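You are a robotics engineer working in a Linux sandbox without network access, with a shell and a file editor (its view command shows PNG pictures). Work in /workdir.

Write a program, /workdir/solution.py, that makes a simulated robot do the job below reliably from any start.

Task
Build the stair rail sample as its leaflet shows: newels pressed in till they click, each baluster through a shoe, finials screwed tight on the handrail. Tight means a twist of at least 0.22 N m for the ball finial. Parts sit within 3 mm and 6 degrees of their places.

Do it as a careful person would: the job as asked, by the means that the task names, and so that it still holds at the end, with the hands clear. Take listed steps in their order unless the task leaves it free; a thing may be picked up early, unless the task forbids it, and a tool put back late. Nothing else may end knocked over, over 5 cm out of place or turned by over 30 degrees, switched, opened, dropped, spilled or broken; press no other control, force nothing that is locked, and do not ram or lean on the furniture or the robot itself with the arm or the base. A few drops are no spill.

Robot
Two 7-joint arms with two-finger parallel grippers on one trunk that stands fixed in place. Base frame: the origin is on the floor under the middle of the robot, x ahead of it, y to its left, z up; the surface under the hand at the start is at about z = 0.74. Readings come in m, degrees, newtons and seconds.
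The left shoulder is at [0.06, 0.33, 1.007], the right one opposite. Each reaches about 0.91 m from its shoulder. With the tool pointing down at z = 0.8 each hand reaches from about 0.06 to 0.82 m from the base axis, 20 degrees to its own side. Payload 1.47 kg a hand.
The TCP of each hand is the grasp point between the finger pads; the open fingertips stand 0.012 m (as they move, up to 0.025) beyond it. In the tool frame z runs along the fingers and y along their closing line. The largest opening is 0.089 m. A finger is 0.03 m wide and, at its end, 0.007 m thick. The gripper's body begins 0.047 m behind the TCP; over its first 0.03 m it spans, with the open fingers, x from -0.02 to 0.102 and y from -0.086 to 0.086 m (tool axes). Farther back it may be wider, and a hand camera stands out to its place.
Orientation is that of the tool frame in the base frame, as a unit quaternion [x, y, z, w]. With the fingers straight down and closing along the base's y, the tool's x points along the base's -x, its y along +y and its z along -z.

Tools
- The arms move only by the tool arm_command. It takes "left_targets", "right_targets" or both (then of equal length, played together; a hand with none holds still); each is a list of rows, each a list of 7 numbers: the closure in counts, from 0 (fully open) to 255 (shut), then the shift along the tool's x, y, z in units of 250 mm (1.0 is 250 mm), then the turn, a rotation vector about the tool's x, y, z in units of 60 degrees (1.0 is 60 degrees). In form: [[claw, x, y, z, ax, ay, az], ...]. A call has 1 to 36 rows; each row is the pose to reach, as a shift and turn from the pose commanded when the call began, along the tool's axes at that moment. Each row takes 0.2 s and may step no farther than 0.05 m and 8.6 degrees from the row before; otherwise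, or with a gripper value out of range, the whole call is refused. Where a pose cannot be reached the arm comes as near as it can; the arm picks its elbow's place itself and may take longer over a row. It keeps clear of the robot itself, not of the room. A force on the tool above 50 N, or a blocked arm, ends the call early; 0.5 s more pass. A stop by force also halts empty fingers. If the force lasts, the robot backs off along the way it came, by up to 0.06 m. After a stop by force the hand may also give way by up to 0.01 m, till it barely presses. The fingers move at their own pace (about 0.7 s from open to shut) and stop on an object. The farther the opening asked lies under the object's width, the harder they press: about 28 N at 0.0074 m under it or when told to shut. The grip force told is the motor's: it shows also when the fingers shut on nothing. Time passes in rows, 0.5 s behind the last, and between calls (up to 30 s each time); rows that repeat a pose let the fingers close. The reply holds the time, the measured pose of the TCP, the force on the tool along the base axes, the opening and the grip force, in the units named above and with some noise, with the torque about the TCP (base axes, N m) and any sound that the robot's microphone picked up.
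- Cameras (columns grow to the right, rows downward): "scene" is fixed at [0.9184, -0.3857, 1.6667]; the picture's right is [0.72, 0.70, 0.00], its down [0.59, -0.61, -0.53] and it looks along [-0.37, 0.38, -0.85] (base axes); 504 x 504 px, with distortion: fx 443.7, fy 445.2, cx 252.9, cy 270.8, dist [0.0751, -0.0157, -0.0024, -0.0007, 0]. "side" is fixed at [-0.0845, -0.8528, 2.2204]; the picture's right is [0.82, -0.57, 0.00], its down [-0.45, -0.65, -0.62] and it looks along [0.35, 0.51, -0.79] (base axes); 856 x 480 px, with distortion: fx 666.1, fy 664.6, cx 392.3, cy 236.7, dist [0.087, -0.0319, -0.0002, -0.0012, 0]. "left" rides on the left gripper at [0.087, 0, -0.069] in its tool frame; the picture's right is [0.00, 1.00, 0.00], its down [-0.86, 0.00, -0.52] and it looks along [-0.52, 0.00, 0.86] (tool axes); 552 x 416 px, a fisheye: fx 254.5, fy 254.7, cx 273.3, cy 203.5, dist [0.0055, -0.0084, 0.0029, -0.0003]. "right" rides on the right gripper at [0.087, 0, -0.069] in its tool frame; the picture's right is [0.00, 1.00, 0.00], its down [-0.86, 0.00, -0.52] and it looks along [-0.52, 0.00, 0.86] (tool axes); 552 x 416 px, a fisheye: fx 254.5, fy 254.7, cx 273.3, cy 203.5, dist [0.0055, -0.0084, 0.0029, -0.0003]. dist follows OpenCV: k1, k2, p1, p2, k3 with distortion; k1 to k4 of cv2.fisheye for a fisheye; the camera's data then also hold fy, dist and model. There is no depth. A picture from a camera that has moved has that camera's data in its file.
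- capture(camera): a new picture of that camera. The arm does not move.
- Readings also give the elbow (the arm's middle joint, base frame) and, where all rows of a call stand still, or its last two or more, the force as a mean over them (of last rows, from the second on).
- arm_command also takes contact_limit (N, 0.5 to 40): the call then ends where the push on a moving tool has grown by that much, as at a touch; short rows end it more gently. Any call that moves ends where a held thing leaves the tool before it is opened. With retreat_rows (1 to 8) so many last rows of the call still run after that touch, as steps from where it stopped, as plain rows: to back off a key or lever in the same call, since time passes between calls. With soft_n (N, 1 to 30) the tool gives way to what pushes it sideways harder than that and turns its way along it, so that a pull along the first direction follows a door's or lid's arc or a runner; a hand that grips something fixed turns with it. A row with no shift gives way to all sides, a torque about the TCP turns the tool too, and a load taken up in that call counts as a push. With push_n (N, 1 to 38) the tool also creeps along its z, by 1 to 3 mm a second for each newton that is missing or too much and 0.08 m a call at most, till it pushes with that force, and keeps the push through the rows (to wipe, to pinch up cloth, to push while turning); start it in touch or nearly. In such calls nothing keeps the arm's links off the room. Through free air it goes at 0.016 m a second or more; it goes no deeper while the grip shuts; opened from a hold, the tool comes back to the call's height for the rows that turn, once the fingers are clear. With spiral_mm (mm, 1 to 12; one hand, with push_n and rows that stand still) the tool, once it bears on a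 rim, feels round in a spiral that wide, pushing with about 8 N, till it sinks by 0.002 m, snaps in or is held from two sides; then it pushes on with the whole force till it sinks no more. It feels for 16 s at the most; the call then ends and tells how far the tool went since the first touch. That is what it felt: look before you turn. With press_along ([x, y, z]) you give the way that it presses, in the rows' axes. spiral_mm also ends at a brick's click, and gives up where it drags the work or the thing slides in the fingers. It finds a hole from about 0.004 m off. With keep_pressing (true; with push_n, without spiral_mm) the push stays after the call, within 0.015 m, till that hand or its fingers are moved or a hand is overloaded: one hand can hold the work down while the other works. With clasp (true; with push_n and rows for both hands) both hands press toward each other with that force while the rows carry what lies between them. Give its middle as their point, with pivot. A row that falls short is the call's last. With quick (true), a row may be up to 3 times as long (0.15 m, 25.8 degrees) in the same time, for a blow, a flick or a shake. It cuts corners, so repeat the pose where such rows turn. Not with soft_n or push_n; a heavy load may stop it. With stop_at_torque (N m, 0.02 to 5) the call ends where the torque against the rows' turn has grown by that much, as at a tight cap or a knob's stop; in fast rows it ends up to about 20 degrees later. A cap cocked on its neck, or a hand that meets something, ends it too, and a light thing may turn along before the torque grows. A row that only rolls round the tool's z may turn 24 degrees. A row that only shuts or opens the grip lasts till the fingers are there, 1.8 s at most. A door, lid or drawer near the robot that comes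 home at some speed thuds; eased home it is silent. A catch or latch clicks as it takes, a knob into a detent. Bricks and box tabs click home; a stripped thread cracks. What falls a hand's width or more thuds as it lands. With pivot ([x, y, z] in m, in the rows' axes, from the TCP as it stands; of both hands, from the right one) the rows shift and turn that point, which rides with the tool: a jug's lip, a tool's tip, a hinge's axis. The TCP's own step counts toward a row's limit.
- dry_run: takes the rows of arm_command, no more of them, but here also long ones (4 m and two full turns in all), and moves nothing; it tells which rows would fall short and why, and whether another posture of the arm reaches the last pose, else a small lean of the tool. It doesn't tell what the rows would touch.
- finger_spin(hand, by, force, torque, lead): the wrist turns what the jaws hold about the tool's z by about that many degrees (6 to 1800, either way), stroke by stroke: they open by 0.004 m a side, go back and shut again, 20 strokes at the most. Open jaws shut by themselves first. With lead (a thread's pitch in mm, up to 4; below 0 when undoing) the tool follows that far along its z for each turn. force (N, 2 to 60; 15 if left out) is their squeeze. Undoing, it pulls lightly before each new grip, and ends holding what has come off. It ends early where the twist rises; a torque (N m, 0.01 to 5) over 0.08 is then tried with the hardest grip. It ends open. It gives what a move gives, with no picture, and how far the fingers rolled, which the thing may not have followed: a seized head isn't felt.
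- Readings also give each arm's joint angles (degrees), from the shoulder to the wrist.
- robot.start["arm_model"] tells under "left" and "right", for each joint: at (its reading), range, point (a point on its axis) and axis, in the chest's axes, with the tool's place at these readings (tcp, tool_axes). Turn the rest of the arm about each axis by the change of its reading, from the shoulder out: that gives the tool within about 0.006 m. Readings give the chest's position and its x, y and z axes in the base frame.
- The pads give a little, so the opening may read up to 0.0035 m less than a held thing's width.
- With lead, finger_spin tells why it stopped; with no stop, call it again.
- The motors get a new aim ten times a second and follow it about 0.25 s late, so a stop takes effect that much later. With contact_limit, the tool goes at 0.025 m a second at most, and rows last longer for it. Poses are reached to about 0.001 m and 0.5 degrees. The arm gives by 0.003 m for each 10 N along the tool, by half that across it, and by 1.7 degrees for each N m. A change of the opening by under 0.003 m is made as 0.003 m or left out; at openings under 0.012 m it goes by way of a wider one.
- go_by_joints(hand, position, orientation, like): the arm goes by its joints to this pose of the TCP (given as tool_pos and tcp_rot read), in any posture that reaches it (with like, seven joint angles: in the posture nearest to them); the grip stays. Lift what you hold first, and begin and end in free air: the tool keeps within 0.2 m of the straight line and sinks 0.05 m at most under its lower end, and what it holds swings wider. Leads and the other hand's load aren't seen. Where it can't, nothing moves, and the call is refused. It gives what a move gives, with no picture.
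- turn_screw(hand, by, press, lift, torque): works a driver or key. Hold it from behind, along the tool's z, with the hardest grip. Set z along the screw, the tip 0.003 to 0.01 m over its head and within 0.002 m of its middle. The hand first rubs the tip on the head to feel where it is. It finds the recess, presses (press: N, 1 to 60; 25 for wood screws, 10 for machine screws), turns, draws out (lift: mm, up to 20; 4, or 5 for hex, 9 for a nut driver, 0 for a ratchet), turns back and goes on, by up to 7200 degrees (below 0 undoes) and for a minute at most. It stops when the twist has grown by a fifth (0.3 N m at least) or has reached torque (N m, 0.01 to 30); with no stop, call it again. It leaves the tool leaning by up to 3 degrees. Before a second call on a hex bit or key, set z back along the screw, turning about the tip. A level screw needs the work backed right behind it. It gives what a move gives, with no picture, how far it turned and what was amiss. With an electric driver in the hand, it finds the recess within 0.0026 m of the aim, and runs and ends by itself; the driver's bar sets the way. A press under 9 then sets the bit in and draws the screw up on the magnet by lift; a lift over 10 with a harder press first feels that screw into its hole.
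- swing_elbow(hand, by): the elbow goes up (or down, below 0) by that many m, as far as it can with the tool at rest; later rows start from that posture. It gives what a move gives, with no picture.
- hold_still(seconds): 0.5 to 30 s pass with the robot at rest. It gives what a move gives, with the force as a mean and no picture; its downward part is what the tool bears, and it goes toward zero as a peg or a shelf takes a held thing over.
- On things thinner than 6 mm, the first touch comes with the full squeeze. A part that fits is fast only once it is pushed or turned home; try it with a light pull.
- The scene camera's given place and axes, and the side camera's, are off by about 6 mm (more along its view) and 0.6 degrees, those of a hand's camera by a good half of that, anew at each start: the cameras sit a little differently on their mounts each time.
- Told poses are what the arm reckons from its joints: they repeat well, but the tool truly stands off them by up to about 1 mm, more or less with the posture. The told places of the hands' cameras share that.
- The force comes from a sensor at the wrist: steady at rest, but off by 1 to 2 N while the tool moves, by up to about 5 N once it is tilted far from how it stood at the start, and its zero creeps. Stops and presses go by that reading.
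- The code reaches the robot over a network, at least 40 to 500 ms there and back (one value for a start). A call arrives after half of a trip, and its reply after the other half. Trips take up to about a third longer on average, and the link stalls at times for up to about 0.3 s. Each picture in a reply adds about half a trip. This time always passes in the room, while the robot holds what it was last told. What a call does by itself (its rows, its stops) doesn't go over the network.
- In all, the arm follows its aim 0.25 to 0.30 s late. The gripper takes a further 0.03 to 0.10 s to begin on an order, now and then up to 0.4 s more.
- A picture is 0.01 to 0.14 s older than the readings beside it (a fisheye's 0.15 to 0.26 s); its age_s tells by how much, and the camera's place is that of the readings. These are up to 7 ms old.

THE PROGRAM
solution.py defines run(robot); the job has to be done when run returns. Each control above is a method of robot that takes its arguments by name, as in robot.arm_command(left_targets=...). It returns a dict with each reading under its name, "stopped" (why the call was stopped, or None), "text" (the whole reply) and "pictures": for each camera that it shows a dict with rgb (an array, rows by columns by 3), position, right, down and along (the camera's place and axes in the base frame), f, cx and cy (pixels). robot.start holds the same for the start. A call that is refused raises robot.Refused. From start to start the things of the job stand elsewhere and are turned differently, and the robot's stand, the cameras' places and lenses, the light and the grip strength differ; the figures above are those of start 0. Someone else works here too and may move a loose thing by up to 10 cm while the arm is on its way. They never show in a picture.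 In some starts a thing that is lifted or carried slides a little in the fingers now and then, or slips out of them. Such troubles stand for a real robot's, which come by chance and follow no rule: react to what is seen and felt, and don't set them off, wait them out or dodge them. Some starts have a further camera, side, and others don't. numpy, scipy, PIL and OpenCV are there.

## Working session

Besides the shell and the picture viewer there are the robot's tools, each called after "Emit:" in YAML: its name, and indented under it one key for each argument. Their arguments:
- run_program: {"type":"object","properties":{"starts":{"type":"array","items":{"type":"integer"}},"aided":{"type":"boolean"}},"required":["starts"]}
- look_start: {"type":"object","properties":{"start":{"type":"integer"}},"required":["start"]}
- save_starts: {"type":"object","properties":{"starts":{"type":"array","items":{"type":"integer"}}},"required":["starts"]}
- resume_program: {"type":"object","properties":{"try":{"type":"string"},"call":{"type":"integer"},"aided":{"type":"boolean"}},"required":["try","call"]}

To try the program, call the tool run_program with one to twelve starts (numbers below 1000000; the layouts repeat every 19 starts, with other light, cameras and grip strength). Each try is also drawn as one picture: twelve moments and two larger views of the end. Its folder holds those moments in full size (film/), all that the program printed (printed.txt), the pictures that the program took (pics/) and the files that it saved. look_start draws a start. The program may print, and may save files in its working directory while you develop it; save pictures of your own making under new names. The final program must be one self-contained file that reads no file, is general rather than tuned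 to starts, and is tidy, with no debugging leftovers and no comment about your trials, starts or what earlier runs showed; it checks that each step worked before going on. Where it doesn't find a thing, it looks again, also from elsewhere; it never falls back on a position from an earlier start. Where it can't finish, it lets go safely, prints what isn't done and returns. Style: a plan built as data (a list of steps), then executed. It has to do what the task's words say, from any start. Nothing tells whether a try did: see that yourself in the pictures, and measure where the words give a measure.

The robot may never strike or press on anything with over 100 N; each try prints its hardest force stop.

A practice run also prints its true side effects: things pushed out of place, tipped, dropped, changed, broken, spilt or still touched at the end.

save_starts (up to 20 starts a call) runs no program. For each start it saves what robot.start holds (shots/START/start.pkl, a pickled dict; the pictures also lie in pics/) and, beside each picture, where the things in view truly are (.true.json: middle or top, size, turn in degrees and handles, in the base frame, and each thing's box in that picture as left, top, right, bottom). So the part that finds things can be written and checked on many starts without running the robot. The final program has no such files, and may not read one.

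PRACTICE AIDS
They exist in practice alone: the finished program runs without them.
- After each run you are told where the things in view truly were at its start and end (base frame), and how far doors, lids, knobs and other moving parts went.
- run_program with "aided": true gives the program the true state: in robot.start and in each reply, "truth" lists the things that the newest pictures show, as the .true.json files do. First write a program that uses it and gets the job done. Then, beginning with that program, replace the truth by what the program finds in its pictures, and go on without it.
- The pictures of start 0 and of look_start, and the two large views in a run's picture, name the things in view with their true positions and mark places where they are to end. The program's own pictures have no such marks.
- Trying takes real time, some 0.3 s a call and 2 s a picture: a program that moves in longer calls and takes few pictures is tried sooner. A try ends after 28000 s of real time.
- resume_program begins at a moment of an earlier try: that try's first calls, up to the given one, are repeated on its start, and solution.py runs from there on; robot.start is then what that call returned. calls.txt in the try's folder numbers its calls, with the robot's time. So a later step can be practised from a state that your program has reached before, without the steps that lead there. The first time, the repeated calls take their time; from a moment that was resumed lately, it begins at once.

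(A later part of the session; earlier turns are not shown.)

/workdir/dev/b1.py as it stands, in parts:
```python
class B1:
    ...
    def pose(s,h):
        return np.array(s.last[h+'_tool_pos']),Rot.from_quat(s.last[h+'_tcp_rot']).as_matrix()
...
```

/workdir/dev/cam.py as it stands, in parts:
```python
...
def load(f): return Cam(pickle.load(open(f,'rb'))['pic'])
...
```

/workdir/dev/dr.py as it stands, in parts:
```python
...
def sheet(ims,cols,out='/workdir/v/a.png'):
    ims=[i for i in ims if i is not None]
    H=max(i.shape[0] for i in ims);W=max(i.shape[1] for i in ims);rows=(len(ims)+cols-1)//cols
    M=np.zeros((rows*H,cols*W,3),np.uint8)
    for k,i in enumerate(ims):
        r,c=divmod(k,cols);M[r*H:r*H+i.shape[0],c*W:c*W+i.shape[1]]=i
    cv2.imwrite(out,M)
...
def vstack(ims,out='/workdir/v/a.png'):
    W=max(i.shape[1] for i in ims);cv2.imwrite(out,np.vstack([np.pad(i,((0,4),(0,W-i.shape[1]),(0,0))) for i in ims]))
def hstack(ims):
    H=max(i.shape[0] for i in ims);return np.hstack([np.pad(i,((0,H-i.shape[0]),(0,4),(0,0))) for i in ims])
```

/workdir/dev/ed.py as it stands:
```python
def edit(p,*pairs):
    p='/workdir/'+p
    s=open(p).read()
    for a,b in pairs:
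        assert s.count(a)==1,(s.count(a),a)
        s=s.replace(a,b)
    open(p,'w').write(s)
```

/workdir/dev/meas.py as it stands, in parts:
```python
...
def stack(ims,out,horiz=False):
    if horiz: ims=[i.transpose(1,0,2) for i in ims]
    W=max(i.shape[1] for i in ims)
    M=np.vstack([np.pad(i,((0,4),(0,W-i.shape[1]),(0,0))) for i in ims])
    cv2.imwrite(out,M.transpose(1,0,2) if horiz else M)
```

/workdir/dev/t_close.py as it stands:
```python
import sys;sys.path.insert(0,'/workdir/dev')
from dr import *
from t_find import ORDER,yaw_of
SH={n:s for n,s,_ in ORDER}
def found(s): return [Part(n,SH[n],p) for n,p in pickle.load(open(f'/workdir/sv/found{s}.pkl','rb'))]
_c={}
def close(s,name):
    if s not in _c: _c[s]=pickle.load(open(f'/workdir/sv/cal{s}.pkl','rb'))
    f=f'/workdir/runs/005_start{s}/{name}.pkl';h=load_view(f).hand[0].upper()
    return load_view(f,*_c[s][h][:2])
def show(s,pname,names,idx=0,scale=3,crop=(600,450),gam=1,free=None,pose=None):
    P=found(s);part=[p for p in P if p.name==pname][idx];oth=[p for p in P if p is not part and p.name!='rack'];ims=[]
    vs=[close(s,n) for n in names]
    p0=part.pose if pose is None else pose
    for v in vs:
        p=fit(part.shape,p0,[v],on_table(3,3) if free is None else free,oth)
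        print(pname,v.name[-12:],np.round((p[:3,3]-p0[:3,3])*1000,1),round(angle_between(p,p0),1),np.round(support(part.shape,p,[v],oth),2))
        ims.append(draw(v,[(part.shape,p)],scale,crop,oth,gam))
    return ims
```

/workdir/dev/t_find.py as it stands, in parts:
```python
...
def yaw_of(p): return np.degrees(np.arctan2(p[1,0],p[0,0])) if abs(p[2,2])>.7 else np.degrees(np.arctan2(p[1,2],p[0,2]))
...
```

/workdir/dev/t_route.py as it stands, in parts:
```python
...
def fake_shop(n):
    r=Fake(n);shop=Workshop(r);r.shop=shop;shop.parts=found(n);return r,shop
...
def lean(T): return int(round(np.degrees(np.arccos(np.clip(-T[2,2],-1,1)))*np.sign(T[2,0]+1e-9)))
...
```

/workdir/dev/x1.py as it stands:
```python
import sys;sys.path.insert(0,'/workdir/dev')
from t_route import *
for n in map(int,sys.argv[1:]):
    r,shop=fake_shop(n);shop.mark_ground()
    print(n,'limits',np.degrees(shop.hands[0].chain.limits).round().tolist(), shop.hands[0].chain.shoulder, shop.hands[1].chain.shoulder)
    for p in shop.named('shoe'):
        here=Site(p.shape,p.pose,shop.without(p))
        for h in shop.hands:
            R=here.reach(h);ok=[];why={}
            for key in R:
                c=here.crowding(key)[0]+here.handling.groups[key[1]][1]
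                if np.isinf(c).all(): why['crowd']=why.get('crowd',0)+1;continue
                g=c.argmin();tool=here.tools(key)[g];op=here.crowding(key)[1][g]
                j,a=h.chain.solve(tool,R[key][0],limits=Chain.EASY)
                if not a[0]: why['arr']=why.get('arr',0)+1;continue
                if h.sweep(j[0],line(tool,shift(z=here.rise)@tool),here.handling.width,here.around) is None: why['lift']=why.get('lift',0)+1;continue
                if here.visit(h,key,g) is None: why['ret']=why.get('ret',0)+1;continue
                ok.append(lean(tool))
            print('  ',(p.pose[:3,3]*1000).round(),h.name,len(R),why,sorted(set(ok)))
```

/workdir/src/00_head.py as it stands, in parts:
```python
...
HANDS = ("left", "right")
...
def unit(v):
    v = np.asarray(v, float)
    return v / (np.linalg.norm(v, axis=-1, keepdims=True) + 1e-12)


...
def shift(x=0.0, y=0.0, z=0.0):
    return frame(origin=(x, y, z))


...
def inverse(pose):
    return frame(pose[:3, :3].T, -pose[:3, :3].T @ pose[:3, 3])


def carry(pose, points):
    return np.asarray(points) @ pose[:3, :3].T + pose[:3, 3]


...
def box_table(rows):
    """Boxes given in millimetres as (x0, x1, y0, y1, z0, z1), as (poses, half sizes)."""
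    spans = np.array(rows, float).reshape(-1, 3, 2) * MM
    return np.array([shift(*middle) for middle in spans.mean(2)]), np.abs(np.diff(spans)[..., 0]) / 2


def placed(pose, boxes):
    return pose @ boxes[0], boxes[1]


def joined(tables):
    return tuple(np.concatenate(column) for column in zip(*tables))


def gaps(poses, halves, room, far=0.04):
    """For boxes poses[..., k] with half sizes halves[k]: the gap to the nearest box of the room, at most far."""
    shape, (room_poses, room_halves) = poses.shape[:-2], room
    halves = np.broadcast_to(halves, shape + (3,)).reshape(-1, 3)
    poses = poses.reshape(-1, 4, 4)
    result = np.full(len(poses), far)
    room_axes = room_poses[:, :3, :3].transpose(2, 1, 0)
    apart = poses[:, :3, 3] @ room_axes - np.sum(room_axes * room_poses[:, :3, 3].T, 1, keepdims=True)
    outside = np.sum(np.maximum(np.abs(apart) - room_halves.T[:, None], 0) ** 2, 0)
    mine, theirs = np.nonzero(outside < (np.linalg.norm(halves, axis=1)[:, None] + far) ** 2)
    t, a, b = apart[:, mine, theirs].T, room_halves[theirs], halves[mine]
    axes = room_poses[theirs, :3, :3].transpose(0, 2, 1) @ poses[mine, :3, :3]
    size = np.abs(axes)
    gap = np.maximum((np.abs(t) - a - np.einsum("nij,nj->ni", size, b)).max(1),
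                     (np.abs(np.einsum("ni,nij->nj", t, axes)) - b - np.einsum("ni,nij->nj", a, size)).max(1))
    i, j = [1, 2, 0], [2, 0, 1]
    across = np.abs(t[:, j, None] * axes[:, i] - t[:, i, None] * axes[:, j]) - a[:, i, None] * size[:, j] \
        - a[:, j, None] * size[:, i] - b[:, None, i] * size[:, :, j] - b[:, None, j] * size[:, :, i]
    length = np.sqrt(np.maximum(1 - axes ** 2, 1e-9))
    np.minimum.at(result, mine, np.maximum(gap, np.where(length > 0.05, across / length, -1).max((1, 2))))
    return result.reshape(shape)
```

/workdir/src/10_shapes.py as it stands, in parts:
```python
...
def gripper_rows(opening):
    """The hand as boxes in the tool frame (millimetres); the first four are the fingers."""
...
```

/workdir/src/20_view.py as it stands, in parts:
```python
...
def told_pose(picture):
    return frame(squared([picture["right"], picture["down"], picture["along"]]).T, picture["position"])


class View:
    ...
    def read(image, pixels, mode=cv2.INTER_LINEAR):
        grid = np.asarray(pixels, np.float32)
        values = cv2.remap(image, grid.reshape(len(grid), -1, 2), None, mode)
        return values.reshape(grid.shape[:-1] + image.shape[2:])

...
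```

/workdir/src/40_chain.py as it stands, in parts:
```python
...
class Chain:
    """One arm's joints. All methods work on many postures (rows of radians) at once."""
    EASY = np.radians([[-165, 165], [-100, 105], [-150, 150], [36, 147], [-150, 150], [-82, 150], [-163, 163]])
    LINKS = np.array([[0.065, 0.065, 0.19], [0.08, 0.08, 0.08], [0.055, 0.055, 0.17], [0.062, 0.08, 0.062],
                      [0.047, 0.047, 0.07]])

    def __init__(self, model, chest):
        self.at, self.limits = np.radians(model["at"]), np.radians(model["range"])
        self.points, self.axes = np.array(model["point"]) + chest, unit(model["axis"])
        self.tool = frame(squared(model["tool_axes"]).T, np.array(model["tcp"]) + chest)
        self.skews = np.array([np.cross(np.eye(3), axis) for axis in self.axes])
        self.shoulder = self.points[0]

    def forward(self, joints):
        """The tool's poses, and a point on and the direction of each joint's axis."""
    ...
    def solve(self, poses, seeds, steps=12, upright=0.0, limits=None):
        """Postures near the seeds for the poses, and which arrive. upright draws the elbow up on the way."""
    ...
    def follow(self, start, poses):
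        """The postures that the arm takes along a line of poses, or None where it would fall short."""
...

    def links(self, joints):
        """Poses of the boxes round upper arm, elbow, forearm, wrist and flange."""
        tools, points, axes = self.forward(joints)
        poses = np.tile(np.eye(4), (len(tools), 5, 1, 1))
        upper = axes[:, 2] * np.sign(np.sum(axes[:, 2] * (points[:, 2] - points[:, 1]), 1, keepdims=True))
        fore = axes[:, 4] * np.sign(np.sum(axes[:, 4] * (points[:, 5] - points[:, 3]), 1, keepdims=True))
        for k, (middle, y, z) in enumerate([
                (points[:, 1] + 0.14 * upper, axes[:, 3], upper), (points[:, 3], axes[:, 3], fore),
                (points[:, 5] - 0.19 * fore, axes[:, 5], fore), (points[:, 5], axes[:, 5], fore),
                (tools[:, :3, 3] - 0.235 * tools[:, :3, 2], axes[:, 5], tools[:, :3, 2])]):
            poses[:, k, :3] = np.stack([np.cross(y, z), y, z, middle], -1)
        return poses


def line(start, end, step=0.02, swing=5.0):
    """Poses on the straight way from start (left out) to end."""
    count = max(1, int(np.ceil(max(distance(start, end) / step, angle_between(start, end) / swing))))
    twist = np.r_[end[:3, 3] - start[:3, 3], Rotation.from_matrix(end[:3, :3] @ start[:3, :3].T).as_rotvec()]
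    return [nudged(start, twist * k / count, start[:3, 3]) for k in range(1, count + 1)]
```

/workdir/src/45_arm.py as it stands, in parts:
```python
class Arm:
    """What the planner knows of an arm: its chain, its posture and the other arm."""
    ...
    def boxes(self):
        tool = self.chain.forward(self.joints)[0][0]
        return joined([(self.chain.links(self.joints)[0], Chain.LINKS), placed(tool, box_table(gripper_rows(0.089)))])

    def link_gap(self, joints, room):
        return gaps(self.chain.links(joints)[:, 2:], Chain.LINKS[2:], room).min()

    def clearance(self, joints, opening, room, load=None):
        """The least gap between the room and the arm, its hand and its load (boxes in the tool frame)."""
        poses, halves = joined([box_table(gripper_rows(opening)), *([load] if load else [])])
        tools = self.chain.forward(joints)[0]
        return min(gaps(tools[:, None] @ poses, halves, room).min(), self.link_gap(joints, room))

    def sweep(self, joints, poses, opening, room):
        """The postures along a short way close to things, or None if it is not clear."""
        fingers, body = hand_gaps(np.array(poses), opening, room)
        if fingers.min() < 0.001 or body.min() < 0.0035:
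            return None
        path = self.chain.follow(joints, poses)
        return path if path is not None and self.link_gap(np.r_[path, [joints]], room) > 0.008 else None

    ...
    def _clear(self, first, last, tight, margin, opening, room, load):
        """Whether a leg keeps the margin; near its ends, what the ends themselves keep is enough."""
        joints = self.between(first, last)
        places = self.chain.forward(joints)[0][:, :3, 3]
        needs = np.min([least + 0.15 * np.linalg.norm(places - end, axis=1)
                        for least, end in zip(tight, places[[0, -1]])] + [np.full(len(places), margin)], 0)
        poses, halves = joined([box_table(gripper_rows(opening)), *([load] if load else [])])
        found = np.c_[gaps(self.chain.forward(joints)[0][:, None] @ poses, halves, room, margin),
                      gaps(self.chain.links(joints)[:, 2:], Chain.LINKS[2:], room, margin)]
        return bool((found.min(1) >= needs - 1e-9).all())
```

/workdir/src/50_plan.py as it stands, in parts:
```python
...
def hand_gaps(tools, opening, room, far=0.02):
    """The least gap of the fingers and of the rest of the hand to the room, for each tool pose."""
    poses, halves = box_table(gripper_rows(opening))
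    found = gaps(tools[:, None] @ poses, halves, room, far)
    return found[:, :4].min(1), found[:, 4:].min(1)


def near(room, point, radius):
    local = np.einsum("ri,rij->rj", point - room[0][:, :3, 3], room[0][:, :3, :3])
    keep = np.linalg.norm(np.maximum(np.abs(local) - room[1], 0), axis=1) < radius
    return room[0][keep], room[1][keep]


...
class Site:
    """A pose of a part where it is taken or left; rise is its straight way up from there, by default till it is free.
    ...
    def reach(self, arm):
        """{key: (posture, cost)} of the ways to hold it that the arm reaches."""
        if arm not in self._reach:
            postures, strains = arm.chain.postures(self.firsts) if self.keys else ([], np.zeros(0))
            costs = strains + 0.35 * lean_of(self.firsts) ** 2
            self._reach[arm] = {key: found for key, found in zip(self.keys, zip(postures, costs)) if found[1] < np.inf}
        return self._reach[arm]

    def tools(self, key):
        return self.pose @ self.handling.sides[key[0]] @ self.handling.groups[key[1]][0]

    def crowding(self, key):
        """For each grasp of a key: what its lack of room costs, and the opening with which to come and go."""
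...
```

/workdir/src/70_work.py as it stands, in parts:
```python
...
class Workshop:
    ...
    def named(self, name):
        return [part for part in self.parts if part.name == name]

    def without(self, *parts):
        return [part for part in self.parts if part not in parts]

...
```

```bash
cd /workdir; export OMP_NUM_THREADS=1 OPENBLAS_NUM_THREADS=1; cat > dev/x2.py <<'E'
import sys;sys.path.insert(0,'/workdir/dev')
from t_route import *
r,shop=fake_shop(0);c=shop.hands[0].chain
for j4 in range(10,60,3):
    t,p,a=c.forward(np.radians([0,40,0,j4,0,90,0]));print(j4,round(np.linalg.norm(p[0,5]-p[0,1])*1000,1),end='; ')
print()
print(c.points*1000);print(c.axes);print(np.degrees(c.at))
for n in (0,2,8):
    r,shop=fake_shop(n)
    for p in shop.named('shoe'):
        if p.pose[0,3]<0.8: continue
        here=Site(p.shape,p.pose,shop.without(p));h=shop.hands[1];R=here.reach(h)
        print(n,p.pose[:3,3],yaw_of(p.pose),here.rise)
        for key in R:
            cc=here.crowding(key)[0]+here.handling.groups[key[1]][1]
            if np.isinf(cc).all(): continue
            g=cc.argmin();tool=here.tools(key)[g]
            j,a=h.chain.solve(tool,R[key][0],limits=Chain.EASY)
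            L=line(tool,shift(z=here.rise)@tool);path=h.chain.follow(j[0],L)
            print('   ',key,lean(tool),np.degrees(j[0]).round(),a,hand_gaps(np.array(L),0.032,here.around),None if path is None else (np.degrees(path[:,3]).round(),h.link_gap(path,here.around)))
E
python3 dev/x2.py; grep -h -i "short\|stretch\|reach" runs/00[2-9]_start*/log.txt | cut -c1-260 | head -20
```

```text
10 644.8; 13 646.5; 16 647.7; 19 648.5; 22 648.9; 25 648.8; 28 648.3; 31 647.3; 34 645.9; 37 644.0; 40 641.8; 43 639.0; 46 635.9; 49 632.3; 52 628.3; 55 623.8; 58 618.9; 
[[  59.9  330.  1006.9]
 [  59.9  330.  1006.9]
 [  -9.7  386.1 1285.9]
 [  36.5  366.5 1301.4]
 [ 355.   220.3 1278. ]
 [ 355.   220.3 1278. ]
 [ 423.3  187.2 1180.9]]
[[ 0.      0.     -1.    ]
 [ 0.6275  0.7786  0.    ]
 [ 0.2375 -0.1914 -0.9523]
 [ 0.411   0.9081 -0.08  ]
 [-0.8637  0.416   0.2846]
 [ 0.4333  0.9013 -0.0026]
 [ 0.0019  0.0019  1.    ]]
[  38.87  -17.76  -15.21  123.76   -4.63   73.52 -154.29]
0 [ 0.8255 -0.146   0.74  ] 15.34290851187669 0.025
    (np.int64(0), 28) -40 [ 17.  60.  -3.  76.  22.   4. 160.] [ True] (array([0.0144, 0.02  ]), array([0.0146, 0.0185])) (array([77., 78.]), np.float64(-0.028020921943461688))
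    (np.int64(2), 40) 20 [13. 65.  0. 55.  1. 40. -3.] [ True] (array([0.0139, 0.02  ]), array([0.02, 0.02])) (array([56., 56.]), np.float64(-0.014864542879801334))
    (np.int64(2), 41) 25 [13. 61.  0. 66.  1. 28. -3.] [ True] (array([0.0139, 0.02  ]), array([0.02, 0.02])) (array([66., 67.]), np.float64(-0.02822564487146967))
    (np.int64(2), 42) 30 [13. 60.  0. 70.  2. 20. -4.] [ True] (array([0.0139, 0.02  ]), array([0.02, 0.02])) (array([70., 71.]), np.float64(-0.028111222696240935))
    (np.int64(2), 43) 35 [13. 58.  1. 76.  2. 10. -4.] [ True] (array([0.0145, 0.02  ]), array([0.02, 0.02])) (array([77., 77.]), np.float64(-0.045855495537768284))
    (np.int64(2), 44) 40 [12. 60.  2. 77.  2.  3. -5.] [ True] (array([0.0144, 0.02  ]), array([0.02, 0.02])) (array([78., 79.]), np.float64(-0.04961256440628821))
    (np.int64(2), 45) 45 [11. 58.  3. 85. -1. -8. -3.] [ True] (array([0.0143, 0.02  ]), array([0.0107, 0.0107])) (array([86., 86.]), np.float64(-0.05585633971295205))
    (np.int64(2), 46) 50 [ 11.  61.   3.  83.  -4. -14.  -0.] [ True] (array([0.014, 0.02 ]), array([0.013, 0.013])) (array([84., 85.]), np.float64(-0.0649766116309537))
    (np.int64(2), 47) 55 [ 12.  63.   1.  84.  -6. -22.   3.] [ True] (array([0.0143, 0.02  ]), array([0.0045, 0.0045])) (array([85., 87.]), np.float64(-0.07064560709901))
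2 [ 0.869  -0.3578  0.74  ] 18.816614822178092 0.025
    (np.int64(0), 28) -40 [ -4.  66.   2.  62.  40.  19. 123.] [ True] (array([0.0144, 0.02  ]), array([0.02, 0.02])) (array([62., 63.]), np.float64(-0.010693820994799402))
    (np.int64(0), 29) -35 [ -4.  65.   2.  61.  29.  24. 133.] [ True] (array([0.0145, 0.02  ]), array([0.02, 0.02])) (array([62., 63.]), np.float64(-0.0015818438721410697))
    (np.int64(0), 30) -30 [ -4.  68.   0.  53.  21.  32. 142.] [ True] (array([0.0139, 0.02  ]), array([0.02, 0.02])) (array([54., 54.]), np.float64(0.008589559678316379))
    (np.int64(0), 31) -25 [ -4.  70.   0.  48.  14.  40. 148.] [ True] (array([0.0139, 0.02  ]), array([0.02, 0.02])) (array([48., 49.]), np.float64(0.017885778531749955))
    (np.int64(2), 41) 25 [ -4.  70.   0.  48.  14.  40. -32.] [ True] (array([0.0139, 0.02  ]), array([0.02, 0.02])) (array([48., 49.]), np.float64(0.017914371358114377))
    (np.int64(2), 42) 30 [ -4.  68.   0.  53.  20.  32. -38.] [ True] (array([0.0139, 0.02  ]), array([0.02, 0.02])) (array([54., 54.]), np.float64(0.008627239410298616))
    (np.int64(2), 43) 35 [ -4.  65.   2.  61.  29.  24. -47.] [ True] (array([0.0145, 0.02  ]), array([0.02, 0.02])) (array([62., 63.]), np.float64(-0.0015400871717490992))
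    (np.int64(2), 44) 40 [ -4.  66.   2.  62.  40.  19. -57.] [ True] (array([0.0144, 0.02  ]), array([0.02, 0.02])) (array([62., 63.]), np.float64(-0.010657616661821606))
    (np.int64(2), 45) 45 [-20.  65.  26.  73.  13.   5. -48.] [ True] (array([0.0143, 0.02  ]), array([0.02, 0.02])) (array([74., 75.]), np.float64(-0.028334845767764787))
    (np.int64(2), 46) 50 [-26.  71.  34.  72.  -3.   0. -41.] [ True] (array([0.014, 0.02 ]), array([0.02, 0.02])) (array([73., 74.]), np.float64(-0.035223494242482))
    (np.int64(2), 47) 55 [-31.  75.  40.  74. -16.  -6. -36.] [ True] (array([0.0143, 0.02  ]), array([0.02, 0.02])) (array([75., 76.]), np.float64(-0.033675744542263214))
    (np.int64(2), 48) 60 [  -5.   65.    4.   65.  109.   18. -125.] [ True] (array([0.014, 0.02 ]), array([0.02, 0.02])) (array([66., 67.]), np.float64(-0.0380052191067036))
    (np.int64(2), 49) 65 [  -6.   65.    3.   66.  121.   24. -137.] [ True] (array([0.0139, 0.02  ]), array([0.02, 0.02])) (array([67., 68.]), np.float64(-0.03421494315998636))
8 [ 0.8135 -0.3555  0.74  ] 70.8514429936087 0.025
    (np.int64(1), 38) 10 [-1. 67. -0. 48. -3. 56. 20.] [ True] (array([0.0152, 0.02  ]), array([0.02, 0.02])) (array([48., 47.]), np.float64(0.0011156703546836325))
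    (np.int64(1), 39) 15 [-1. 63. -1. 57. -6. 46. 22.] [ True] (array([0.0145, 0.02  ]), array([0.0186, 0.02  ])) (array([57., 57.]), np.float64(-0.000612274041067791))
    (np.int64(1), 40) 20 [-0. 61. -1. 63. -9. 38. 25.] [ True] (array([0.0152, 0.02  ]), array([0.0099, 0.0132])) (array([63., 63.]), np.float64(-0.000687643364359683))
    (np.int64(3), 32) -20 [  -1.   61.    1.   63.  -11.   38. -154.] [ True] (array([0.0152, 0.02  ]), array([0.0099, 0.0132])) (array([63., 63.]), np.float64(0.0007059193031382742))
    (np.int64(3), 33) -15 [  -1.   63.    1.   56.   -7.   46. -158.] [ True] (array([0.0145, 0.02  ]), array([0.0186, 0.02  ])) (array([57., 57.]), np.float64(0.0002653934606936144))
    (np.int64(3), 34) -10 [  -1.   67.    0.   47.   -4.   56. -160.] [ True] (array([0.0152, 0.02  ]), array([0.02, 0.02])) (array([47., 47.]), np.float64(0.0013594132821499844))
8 [ 0.8554 -0.2638  0.74  ] 71.44327325294464 0.025
[146 284s] arm r 7r c190 d[  0.   0. -70.] a0.0  p [ 551.6  156.9 1022.8] F [-0.1, 0.4, 0.2] w 0.0227  right hand out of reach, approached as far as the arm can: row 5 (row 5: the arm is stretched; short by 0.011 m and 0.0 degrees) right joints allow a turn ab
```

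```bash
cd /workdir; export OMP_NUM_THREADS=1 OPENBLAS_NUM_THREADS=1; cat > dev/x3.py <<'E'
import sys;sys.path.insert(0,'/workdir/dev')
from t_route import *
ims=[]
for n,cam in ((0,'scene'),(3,'scene'),(5,'scene'),(0,'side')):
    st=pickle.load(open(f'/workdir/shots/{n}/start.pkl','rb'));pic=st['pictures'][cam];sc=3
    im=cv2.resize(np.asarray(pic['rgb'],np.uint8)[...,::-1],None,fx=sc,fy=sc,interpolation=cv2.INTER_CUBIC).copy()
    T=inverse(told_pose(pic));K=np.array([[pic['f'],0,pic['cx']],[0,pic['fy'],pic['cy']],[0,0,1]])
    def pr(P): return (cv2.projectPoints(carry(T,P).reshape(-1,1,3),np.zeros(3),np.zeros(3),K,np.array(pic['dist'],float))[0].reshape(-1,2)+.5)*sc
    allp=[]
    for h in HANDS:
        a=Arm(h,st);L=a.chain.links(a.joints)[0]
        for k,(Tl,hs) in enumerate(zip(L,Chain.LINKS)):
            if k<2: continue
            t=np.linspace(0,2*np.pi,24)
            if k==3: P=np.array([[hs[0]*np.cos(u),s*hs[1],hs[0]*np.sin(u)] for u in t for s in(-1,1)])
            else: P=np.array([[hs[0]*np.cos(u),hs[0]*np.sin(u),s*hs[2]] for u in t for s in(-1,1)])
            q=pr(carry(Tl,P));allp.append(q);cv2.polylines(im,[cv2.convexHull(q.astype(np.int32))],True,[(0,0,255),(0,160,0),(255,0,0)][k-2],1)
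    q=np.concatenate(allp);x0,y0=np.clip(q.min(0)-60,0,None).astype(int);im=im[y0:y0+760,x0:x0+940];im=cv2.copyMakeBorder(im,0,760-im.shape[0],0,940-im.shape[1],0);ims.append(im)
cv2.imwrite('v/a.png',np.vstack([np.hstack(ims[:2]),np.hstack(ims[2:])]))
E
python3 dev/x3.py
```

```text
(no output)
```

View /workdir/v/a.png

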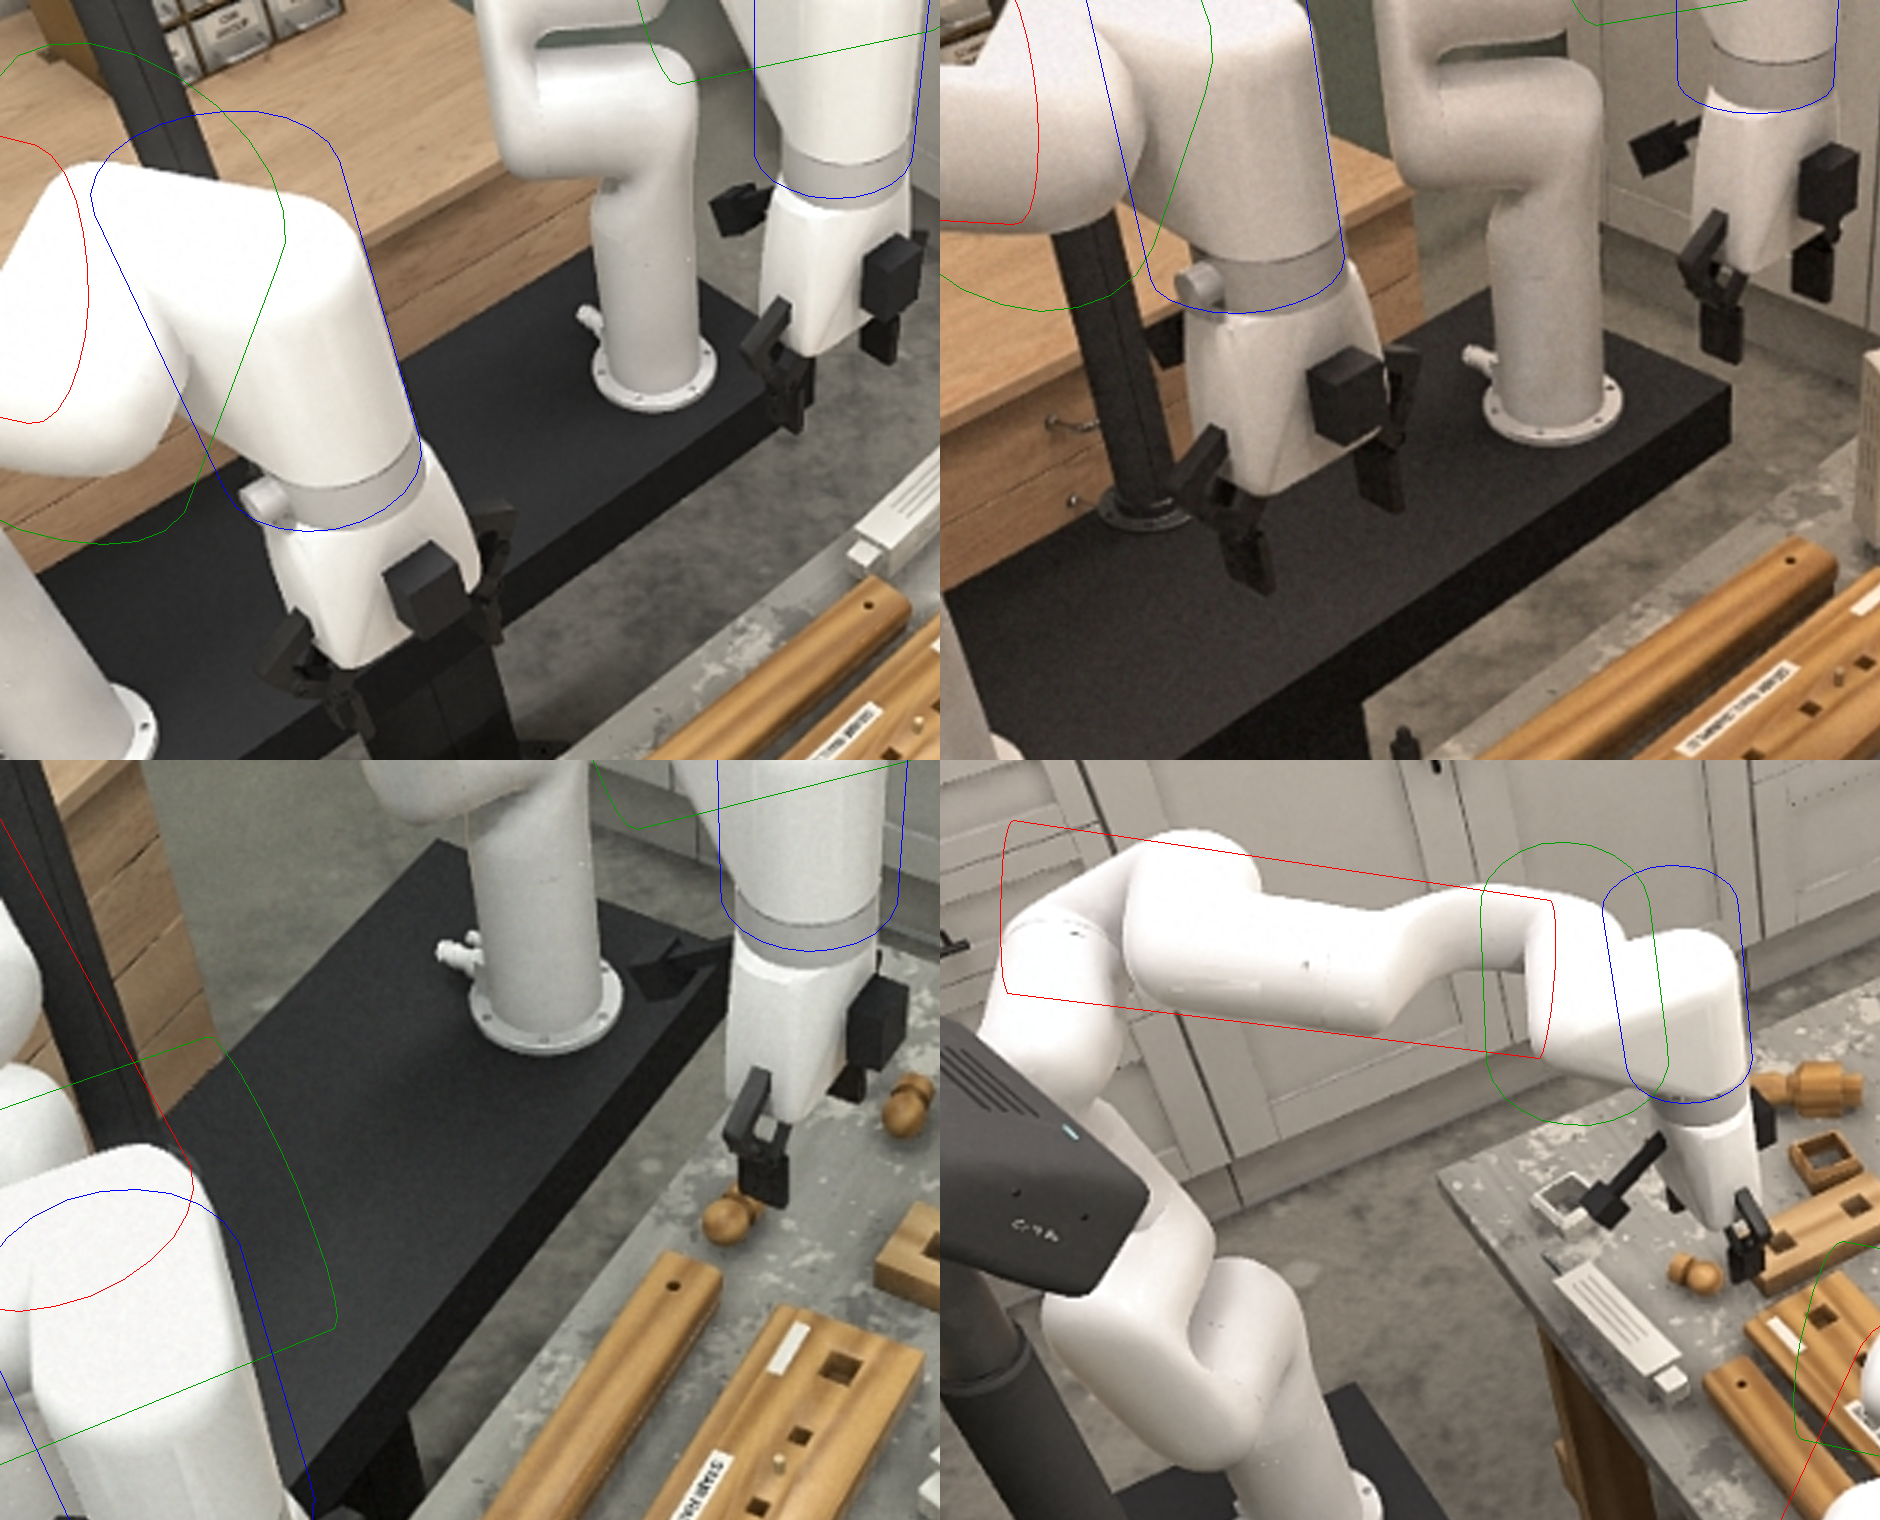

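```bash
cd /workdir; export OMP_NUM_THREADS=1 OPENBLAS_NUM_THREADS=1; cat > dev/x3.py <<'E'
import sys;sys.path.insert(0,'/workdir/dev')
from t_route import *
def caps(c,j):
    tools,P,A=c.forward(j);T=tools[0];P=P[0];A=A[0]
    fore=A[4]*np.sign(A[4]@(P[5]-P[3]));w=P[5];y=A[5];z=T[:3,2];tcp=T[:3,3]
    return [(w-.32*fore,w-.15*fore,.046),(w-.08*fore+S*.04*y,w+S*.04*y,.043),(w,tcp-.25*z,.044),(tcp-.25*z,tcp-.19*z,.044)]
S=float(sys.argv[1]);ims=[]
sph=unit(np.random.default_rng(0).normal(size=(600,3)))
for n in range(19):
    st=pickle.load(open(f'/workdir/shots/{n}/start.pkl','rb'))
    if 'side' not in st['pictures']: continue
    pic=st['pictures']['side'];sc=3
    im=cv2.resize(np.asarray(pic['rgb'],np.uint8)[...,::-1],None,fx=sc,fy=sc,interpolation=cv2.INTER_CUBIC).copy()
    T=inverse(told_pose(pic));K=np.array([[pic['f'],0,pic['cx']],[0,pic['fy'],pic['cy']],[0,0,1]])
    def pr(P): return (cv2.projectPoints(carry(T,P).reshape(-1,1,3),np.zeros(3),np.zeros(3),K,np.array(pic['dist'],float))[0].reshape(-1,2)+.5)*sc
    for h in HANDS:
        a=Arm(h,st);allp=[]
        for k,(p,q,r) in enumerate(caps(a.chain,a.joints)):
            q=pr(np.r_[p+r*sph,q+r*sph]);allp.append(q);cv2.polylines(im,[cv2.convexHull(q.astype(np.int32))],True,[(0,0,255),(0,160,0),(255,0,0),(255,0,255)][k],1)
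        q=np.concatenate(allp)
        if q.min()<0 or (q.max(0)>im.shape[1::-1]).any(): continue
        x0,y0=np.clip(q.mean(0)-[340,240],0,None).astype(int);c=im[y0:y0+480,x0:x0+640];ims.append(cv2.copyMakeBorder(c,0,480-c.shape[0],0,640-c.shape[1],0))
print(len(ims));ims=ims[:9];sheet(ims,3)
E
python3 dev/x3.py 1
```

```text
7
```

View /workdir/v/a.png

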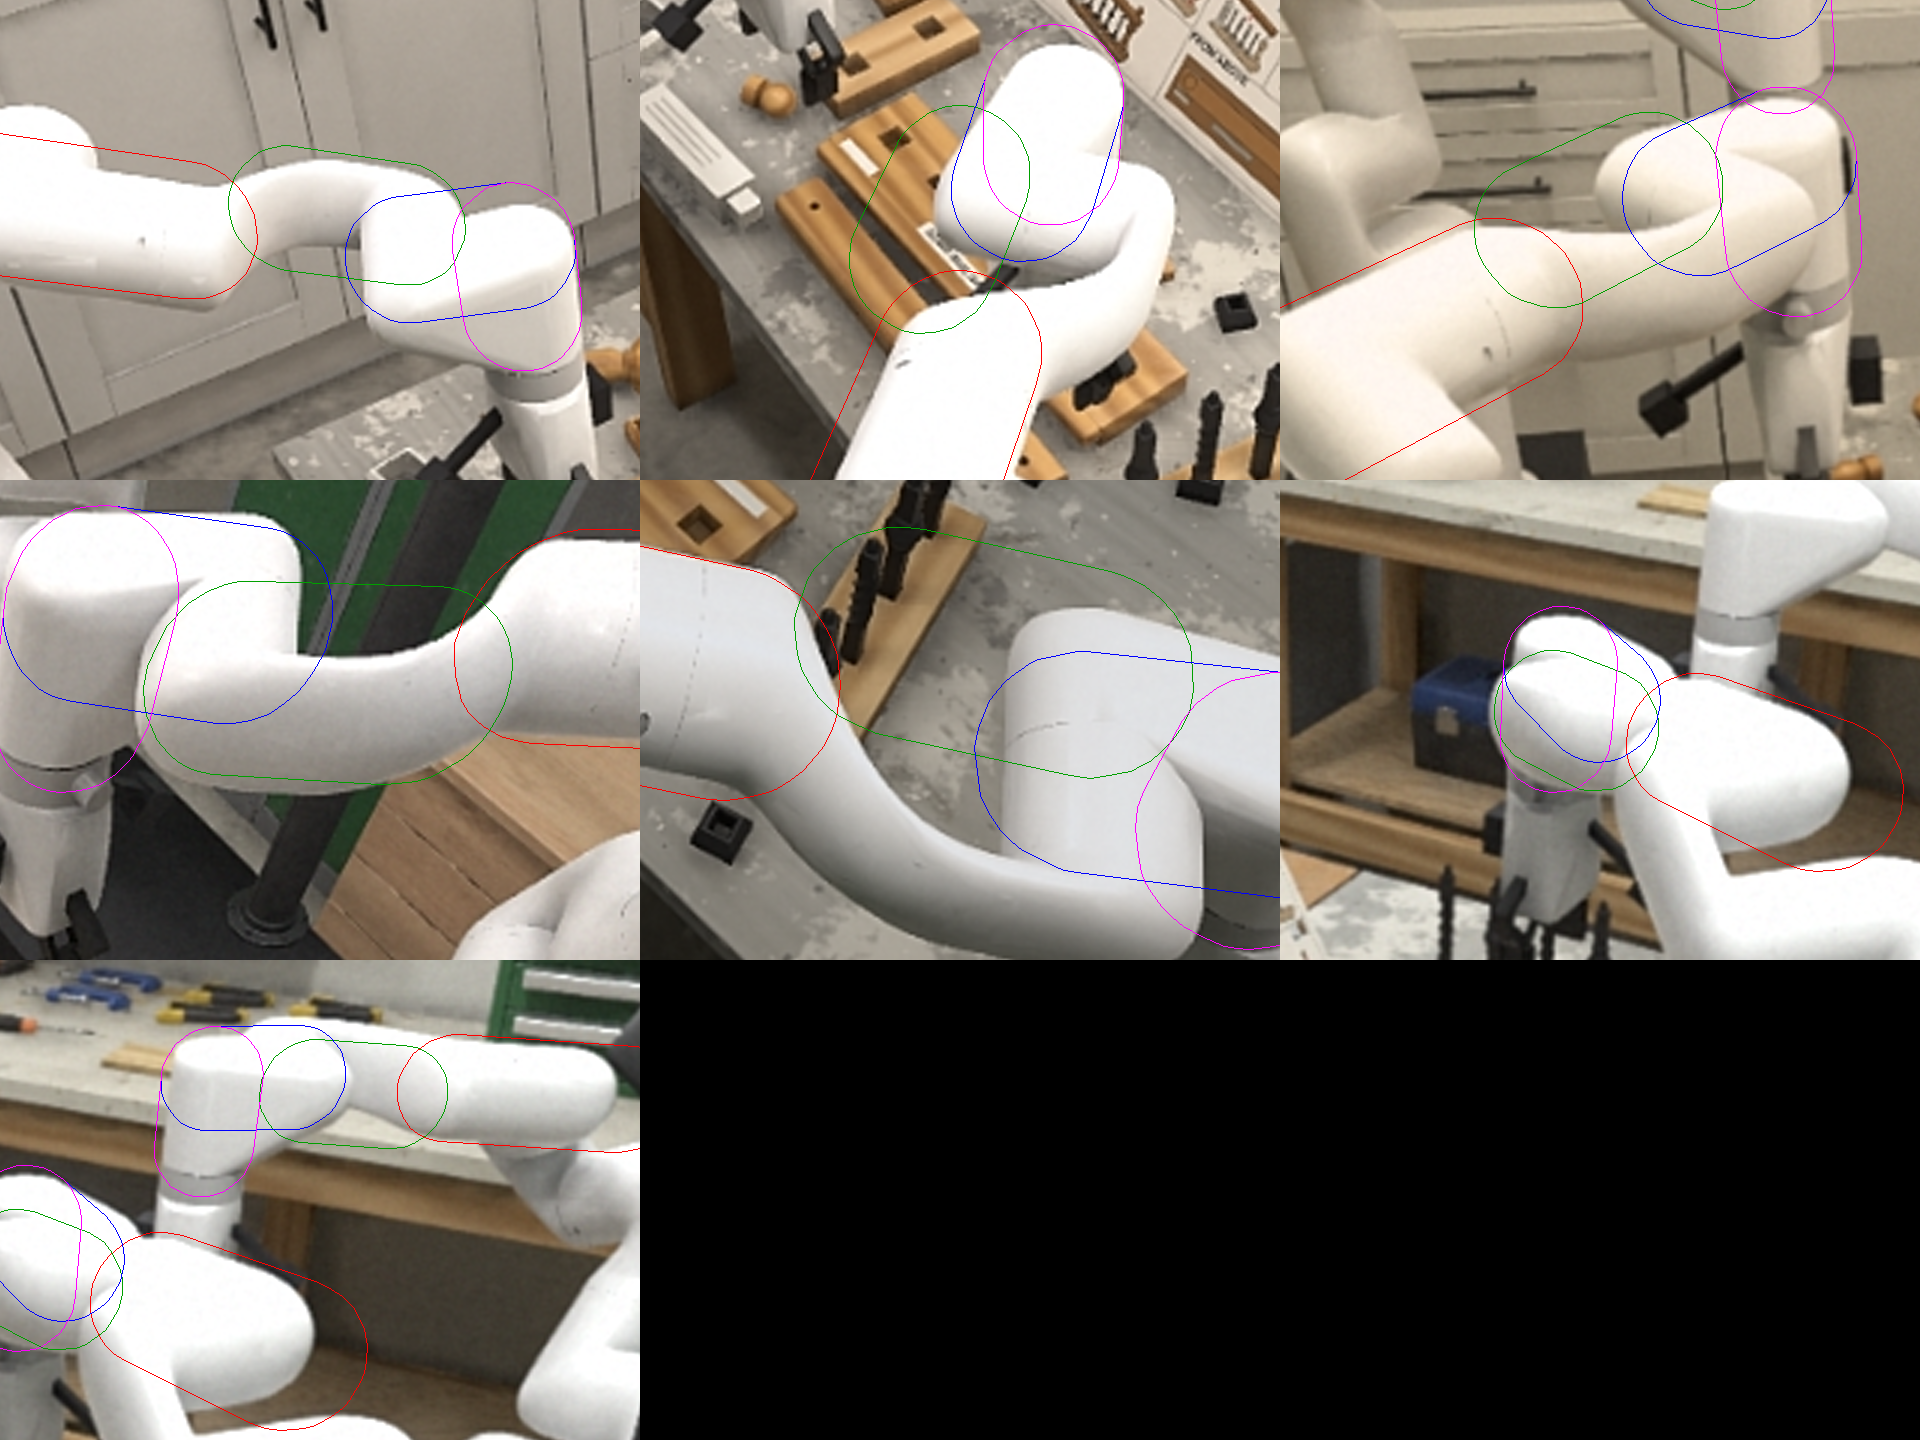

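```bash
cd /workdir; export OMP_NUM_THREADS=1 OPENBLAS_NUM_THREADS=1; cp -r src bak/src_0950; cat > dev/e1.py <<'E'
import sys;sys.path.insert(0,'/workdir/dev')
from ed import edit
s=open('/workdir/src/40_chain.py').read()
a=s.index('    def links(self, joints):');b=s.index('def line(')
s=s[:a]+'''    def spine(self, joints):
        """Points from the shoulder to the flange, six to a stretch; from the twelfth on, the links lie within GIRTH."""
        tools, points, axes = self.forward(joints)
        wrist, aside = points[:, 5], axes[:, 5] * np.sign(self.shoulder[1])
        fore = axes[:, 4] * np.sign(np.sum(axes[:, 4] * (wrist - points[:, 3]), 1, keepdims=True))
        corners = np.stack([points[:, 1], points[:, 3],
                            *(wrist - back * fore + out * aside for back, out in (
                                (0.31, 0), (0.15, 0), (0.06, 0.042), (0, 0.044), (0, -0.018))),
                            *(tools[:, :3, 3] - back * tools[:, :3, 2] for back in (0.245, 0.19)), wrist], 1)
        return np.linspace(corners[:, :-1], corners[:, 1:], 6, False, axis=2).reshape(len(tools), -1, 3)


'''+s[b:]
open('/workdir/src/40_chain.py','w').write(s)
edit('src/40_chain.py',('''    LINKS = np.array([[0.065, 0.065, 0.19], [0.08, 0.08, 0.08], [0.055, 0.055, 0.17], [0.062, 0.08, 0.062],
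                      [0.047, 0.047, 0.07]])
''','''    GIRTH = 0.046
'''))
edit('src/45_arm.py',('''        return joined([(self.chain.links(self.joints)[0], Chain.LINKS), placed(tool, box_table(gripper_rows(0.089)))])

    def link_gap(self, joints, room):
        return gaps(self.chain.links(joints)[:, 2:], Chain.LINKS[2:], room).min()
''','''        cubes = np.array([shift(*point) for point in self.chain.spine(self.joints)[0, ::3]])
        return joined([(cubes, np.full((len(cubes), 3), 0.07)), placed(tool, box_table(gripper_rows(0.089)))])

    def link_gaps(self, joints, room):
        """The gap between the room and the forearm and wrist in each posture."""
        points = self.chain.spine(joints)[:, 12:]
        return point_gaps(points.reshape(-1, 3), room).reshape(len(points), -1).min(1) - Chain.GIRTH
'''),('halves, room).min(), self.link_gap(joints, room))','halves, room).min(), self.link_gaps(joints, room).min())'),
('self.link_gap(np.r_[path, [joints]], room) > 0.008','self.link_gaps(np.r_[path, [joints]], room).min() > 0.008'),
('gaps(self.chain.links(joints)[:, 2:], Chain.LINKS[2:], room, margin)]','self.link_gaps(joints, room)]'))
edit('src/00_head.py',('''def gaps(poses, halves, room, far=0.04):''','''def within(points, room):
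    """The points in the frame of each box of the room, as (axis, point, box)."""
    axes = room[0][:, :3, :3].transpose(2, 1, 0)
    return points @ axes - np.sum(axes * room[0][:, :3, 3].T, 1, keepdims=True)


def point_gaps(points, room):
    """The distance from each point to each box of the room."""
    return np.sqrt(np.sum(np.maximum(np.abs(within(points, room)) - room[1].T[:, None], 0) ** 2, 0))


def gaps(poses, halves, room, far=0.04):'''),
('''    room_axes = room_poses[:, :3, :3].transpose(2, 1, 0)
    apart = poses[:, :3, 3] @ room_axes - np.sum(room_axes * room_poses[:, :3, 3].T, 1, keepdims=True)
''','''    apart = within(poses[:, :3, 3], room)
'''))
edit('src/50_plan.py',('''    local = np.einsum("ri,rij->rj", point - room[0][:, :3, 3], room[0][:, :3, :3])
    keep = np.linalg.norm(np.maximum(np.abs(local) - room[1], 0), axis=1) < radius
''','''    keep = point_gaps(point[None], room)[0] < radius
'''))
E
python3 dev/e1.py; python3 - <<'E'
import re
s=open('/workdir/dev/x3.py').read()
s=s.replace("for k,(p,q,r) in enumerate(caps(a.chain,a.joints)):","sp=a.chain.spine(a.joints)[0]\n        for k,(p,q,r) in enumerate([(sp[i],sp[min(i+6,len(sp)-1)],0.046) for i in range(12,len(sp),6)]):").replace("][k],1)","][k%4],1)")
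open('/workdir/dev/x3.py','w').write(s)
E
python3 dev/x3.py 1; python3 dev/x1.py 0 2 8 | grep -v limits | cut -c1-120
```

```text
7
   [ 583. -335.  740.] left 12 {'crowd': 12} []
   [ 583. -335.  740.] right 116 {'crowd': 62, 'lift': 2} [-40, -35, -30, -25, -20, -15, -10, -5, 0, 5, 10, 15, 20, 25, 
   [ 825. -146.  740.] left 0 {} []
   [ 825. -146.  740.] right 19 {'crowd': 10, 'lift': 9} []
   [710. -80. 740.] left 24 {'crowd': 15} [-25, 15, 20, 25, 30, 35, 40, 45, 50]
   [710. -80. 740.] right 80 {'crowd': 43, 'lift': 8} [-25, -20, -15, -10, -5, 0, 5, 10, 15, 20, 25, 30, 35, 40, 45, 50]
   [ 397. -289.  740.] left 78 {'arr': 2, 'crowd': 45} [-40, -35, -30, -25, -20, -15, -10, -5, 0, 5, 10, 15, 20, 25, 30,
   [ 397. -289.  740.] right 67 {'crowd': 44, 'ret': 2} [-30, -25, -20, -15, 15, 20, 25, 30, 35, 40, 45, 50, 55, 60, 65]
   [ 869. -358.  740.] left 0 {} []
   [ 869. -358.  740.] right 28 {'crowd': 15, 'lift': 4} [-40, -35, -30, -25, 25, 30, 35, 40, 55]
   [ 684. -485.  740.] left 0 {} []
   [ 684. -485.  740.] right 86 {'crowd': 26, 'lift': 9} [-40, -35, -30, -25, -20, -15, -10, -5, 0, 5, 10, 15, 20, 25, 3
   [ 475. -459.  740.] left 0 {} []
   [ 475. -459.  740.] right 128 {'crowd': 78} [-40, -35, -30, -25, -20, -15, -10, -5, 0, 5, 10, 15, 20, 25, 30, 35, 40,
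   [ 571. -488.  740.] left 0 {} []
   [ 571. -488.  740.] right 105 {'crowd': 45, 'lift': 5, 'ret': 1} [-40, -35, -30, -25, -20, -15, -10, -5, 0, 5, 10, 15
   [ 537. -344.  740.] left 24 {'crowd': 24} []
   [ 537. -344.  740.] right 108 {'crowd': 57, 'ret': 2, 'arr': 1} [-40, -35, -30, -25, -20, -15, -10, -5, 0, 5, 10, 15,
   [ 814. -356.  740.] left 0 {} []
   [ 814. -356.  740.] right 32 {'crowd': 26} [-20, -15, -10, 10, 15, 20]
   [ 855. -264.  740.] left 0 {} []
   [ 855. -264.  740.] right 28 {'crowd': 28} []
   [ 403. -117.  740.] left 109 {'crowd': 40, 'lift': 2} [-40, -35, -30, -25, -20, -15, -10, -5, 0, 5, 10, 15, 20, 25, 3
   [ 403. -117.  740.] right 109 {'arr': 3, 'crowd': 55} [-40, -35, -30, -25, -20, -15, -10, -5, 0, 5, 10, 15, 20, 25, 3
```

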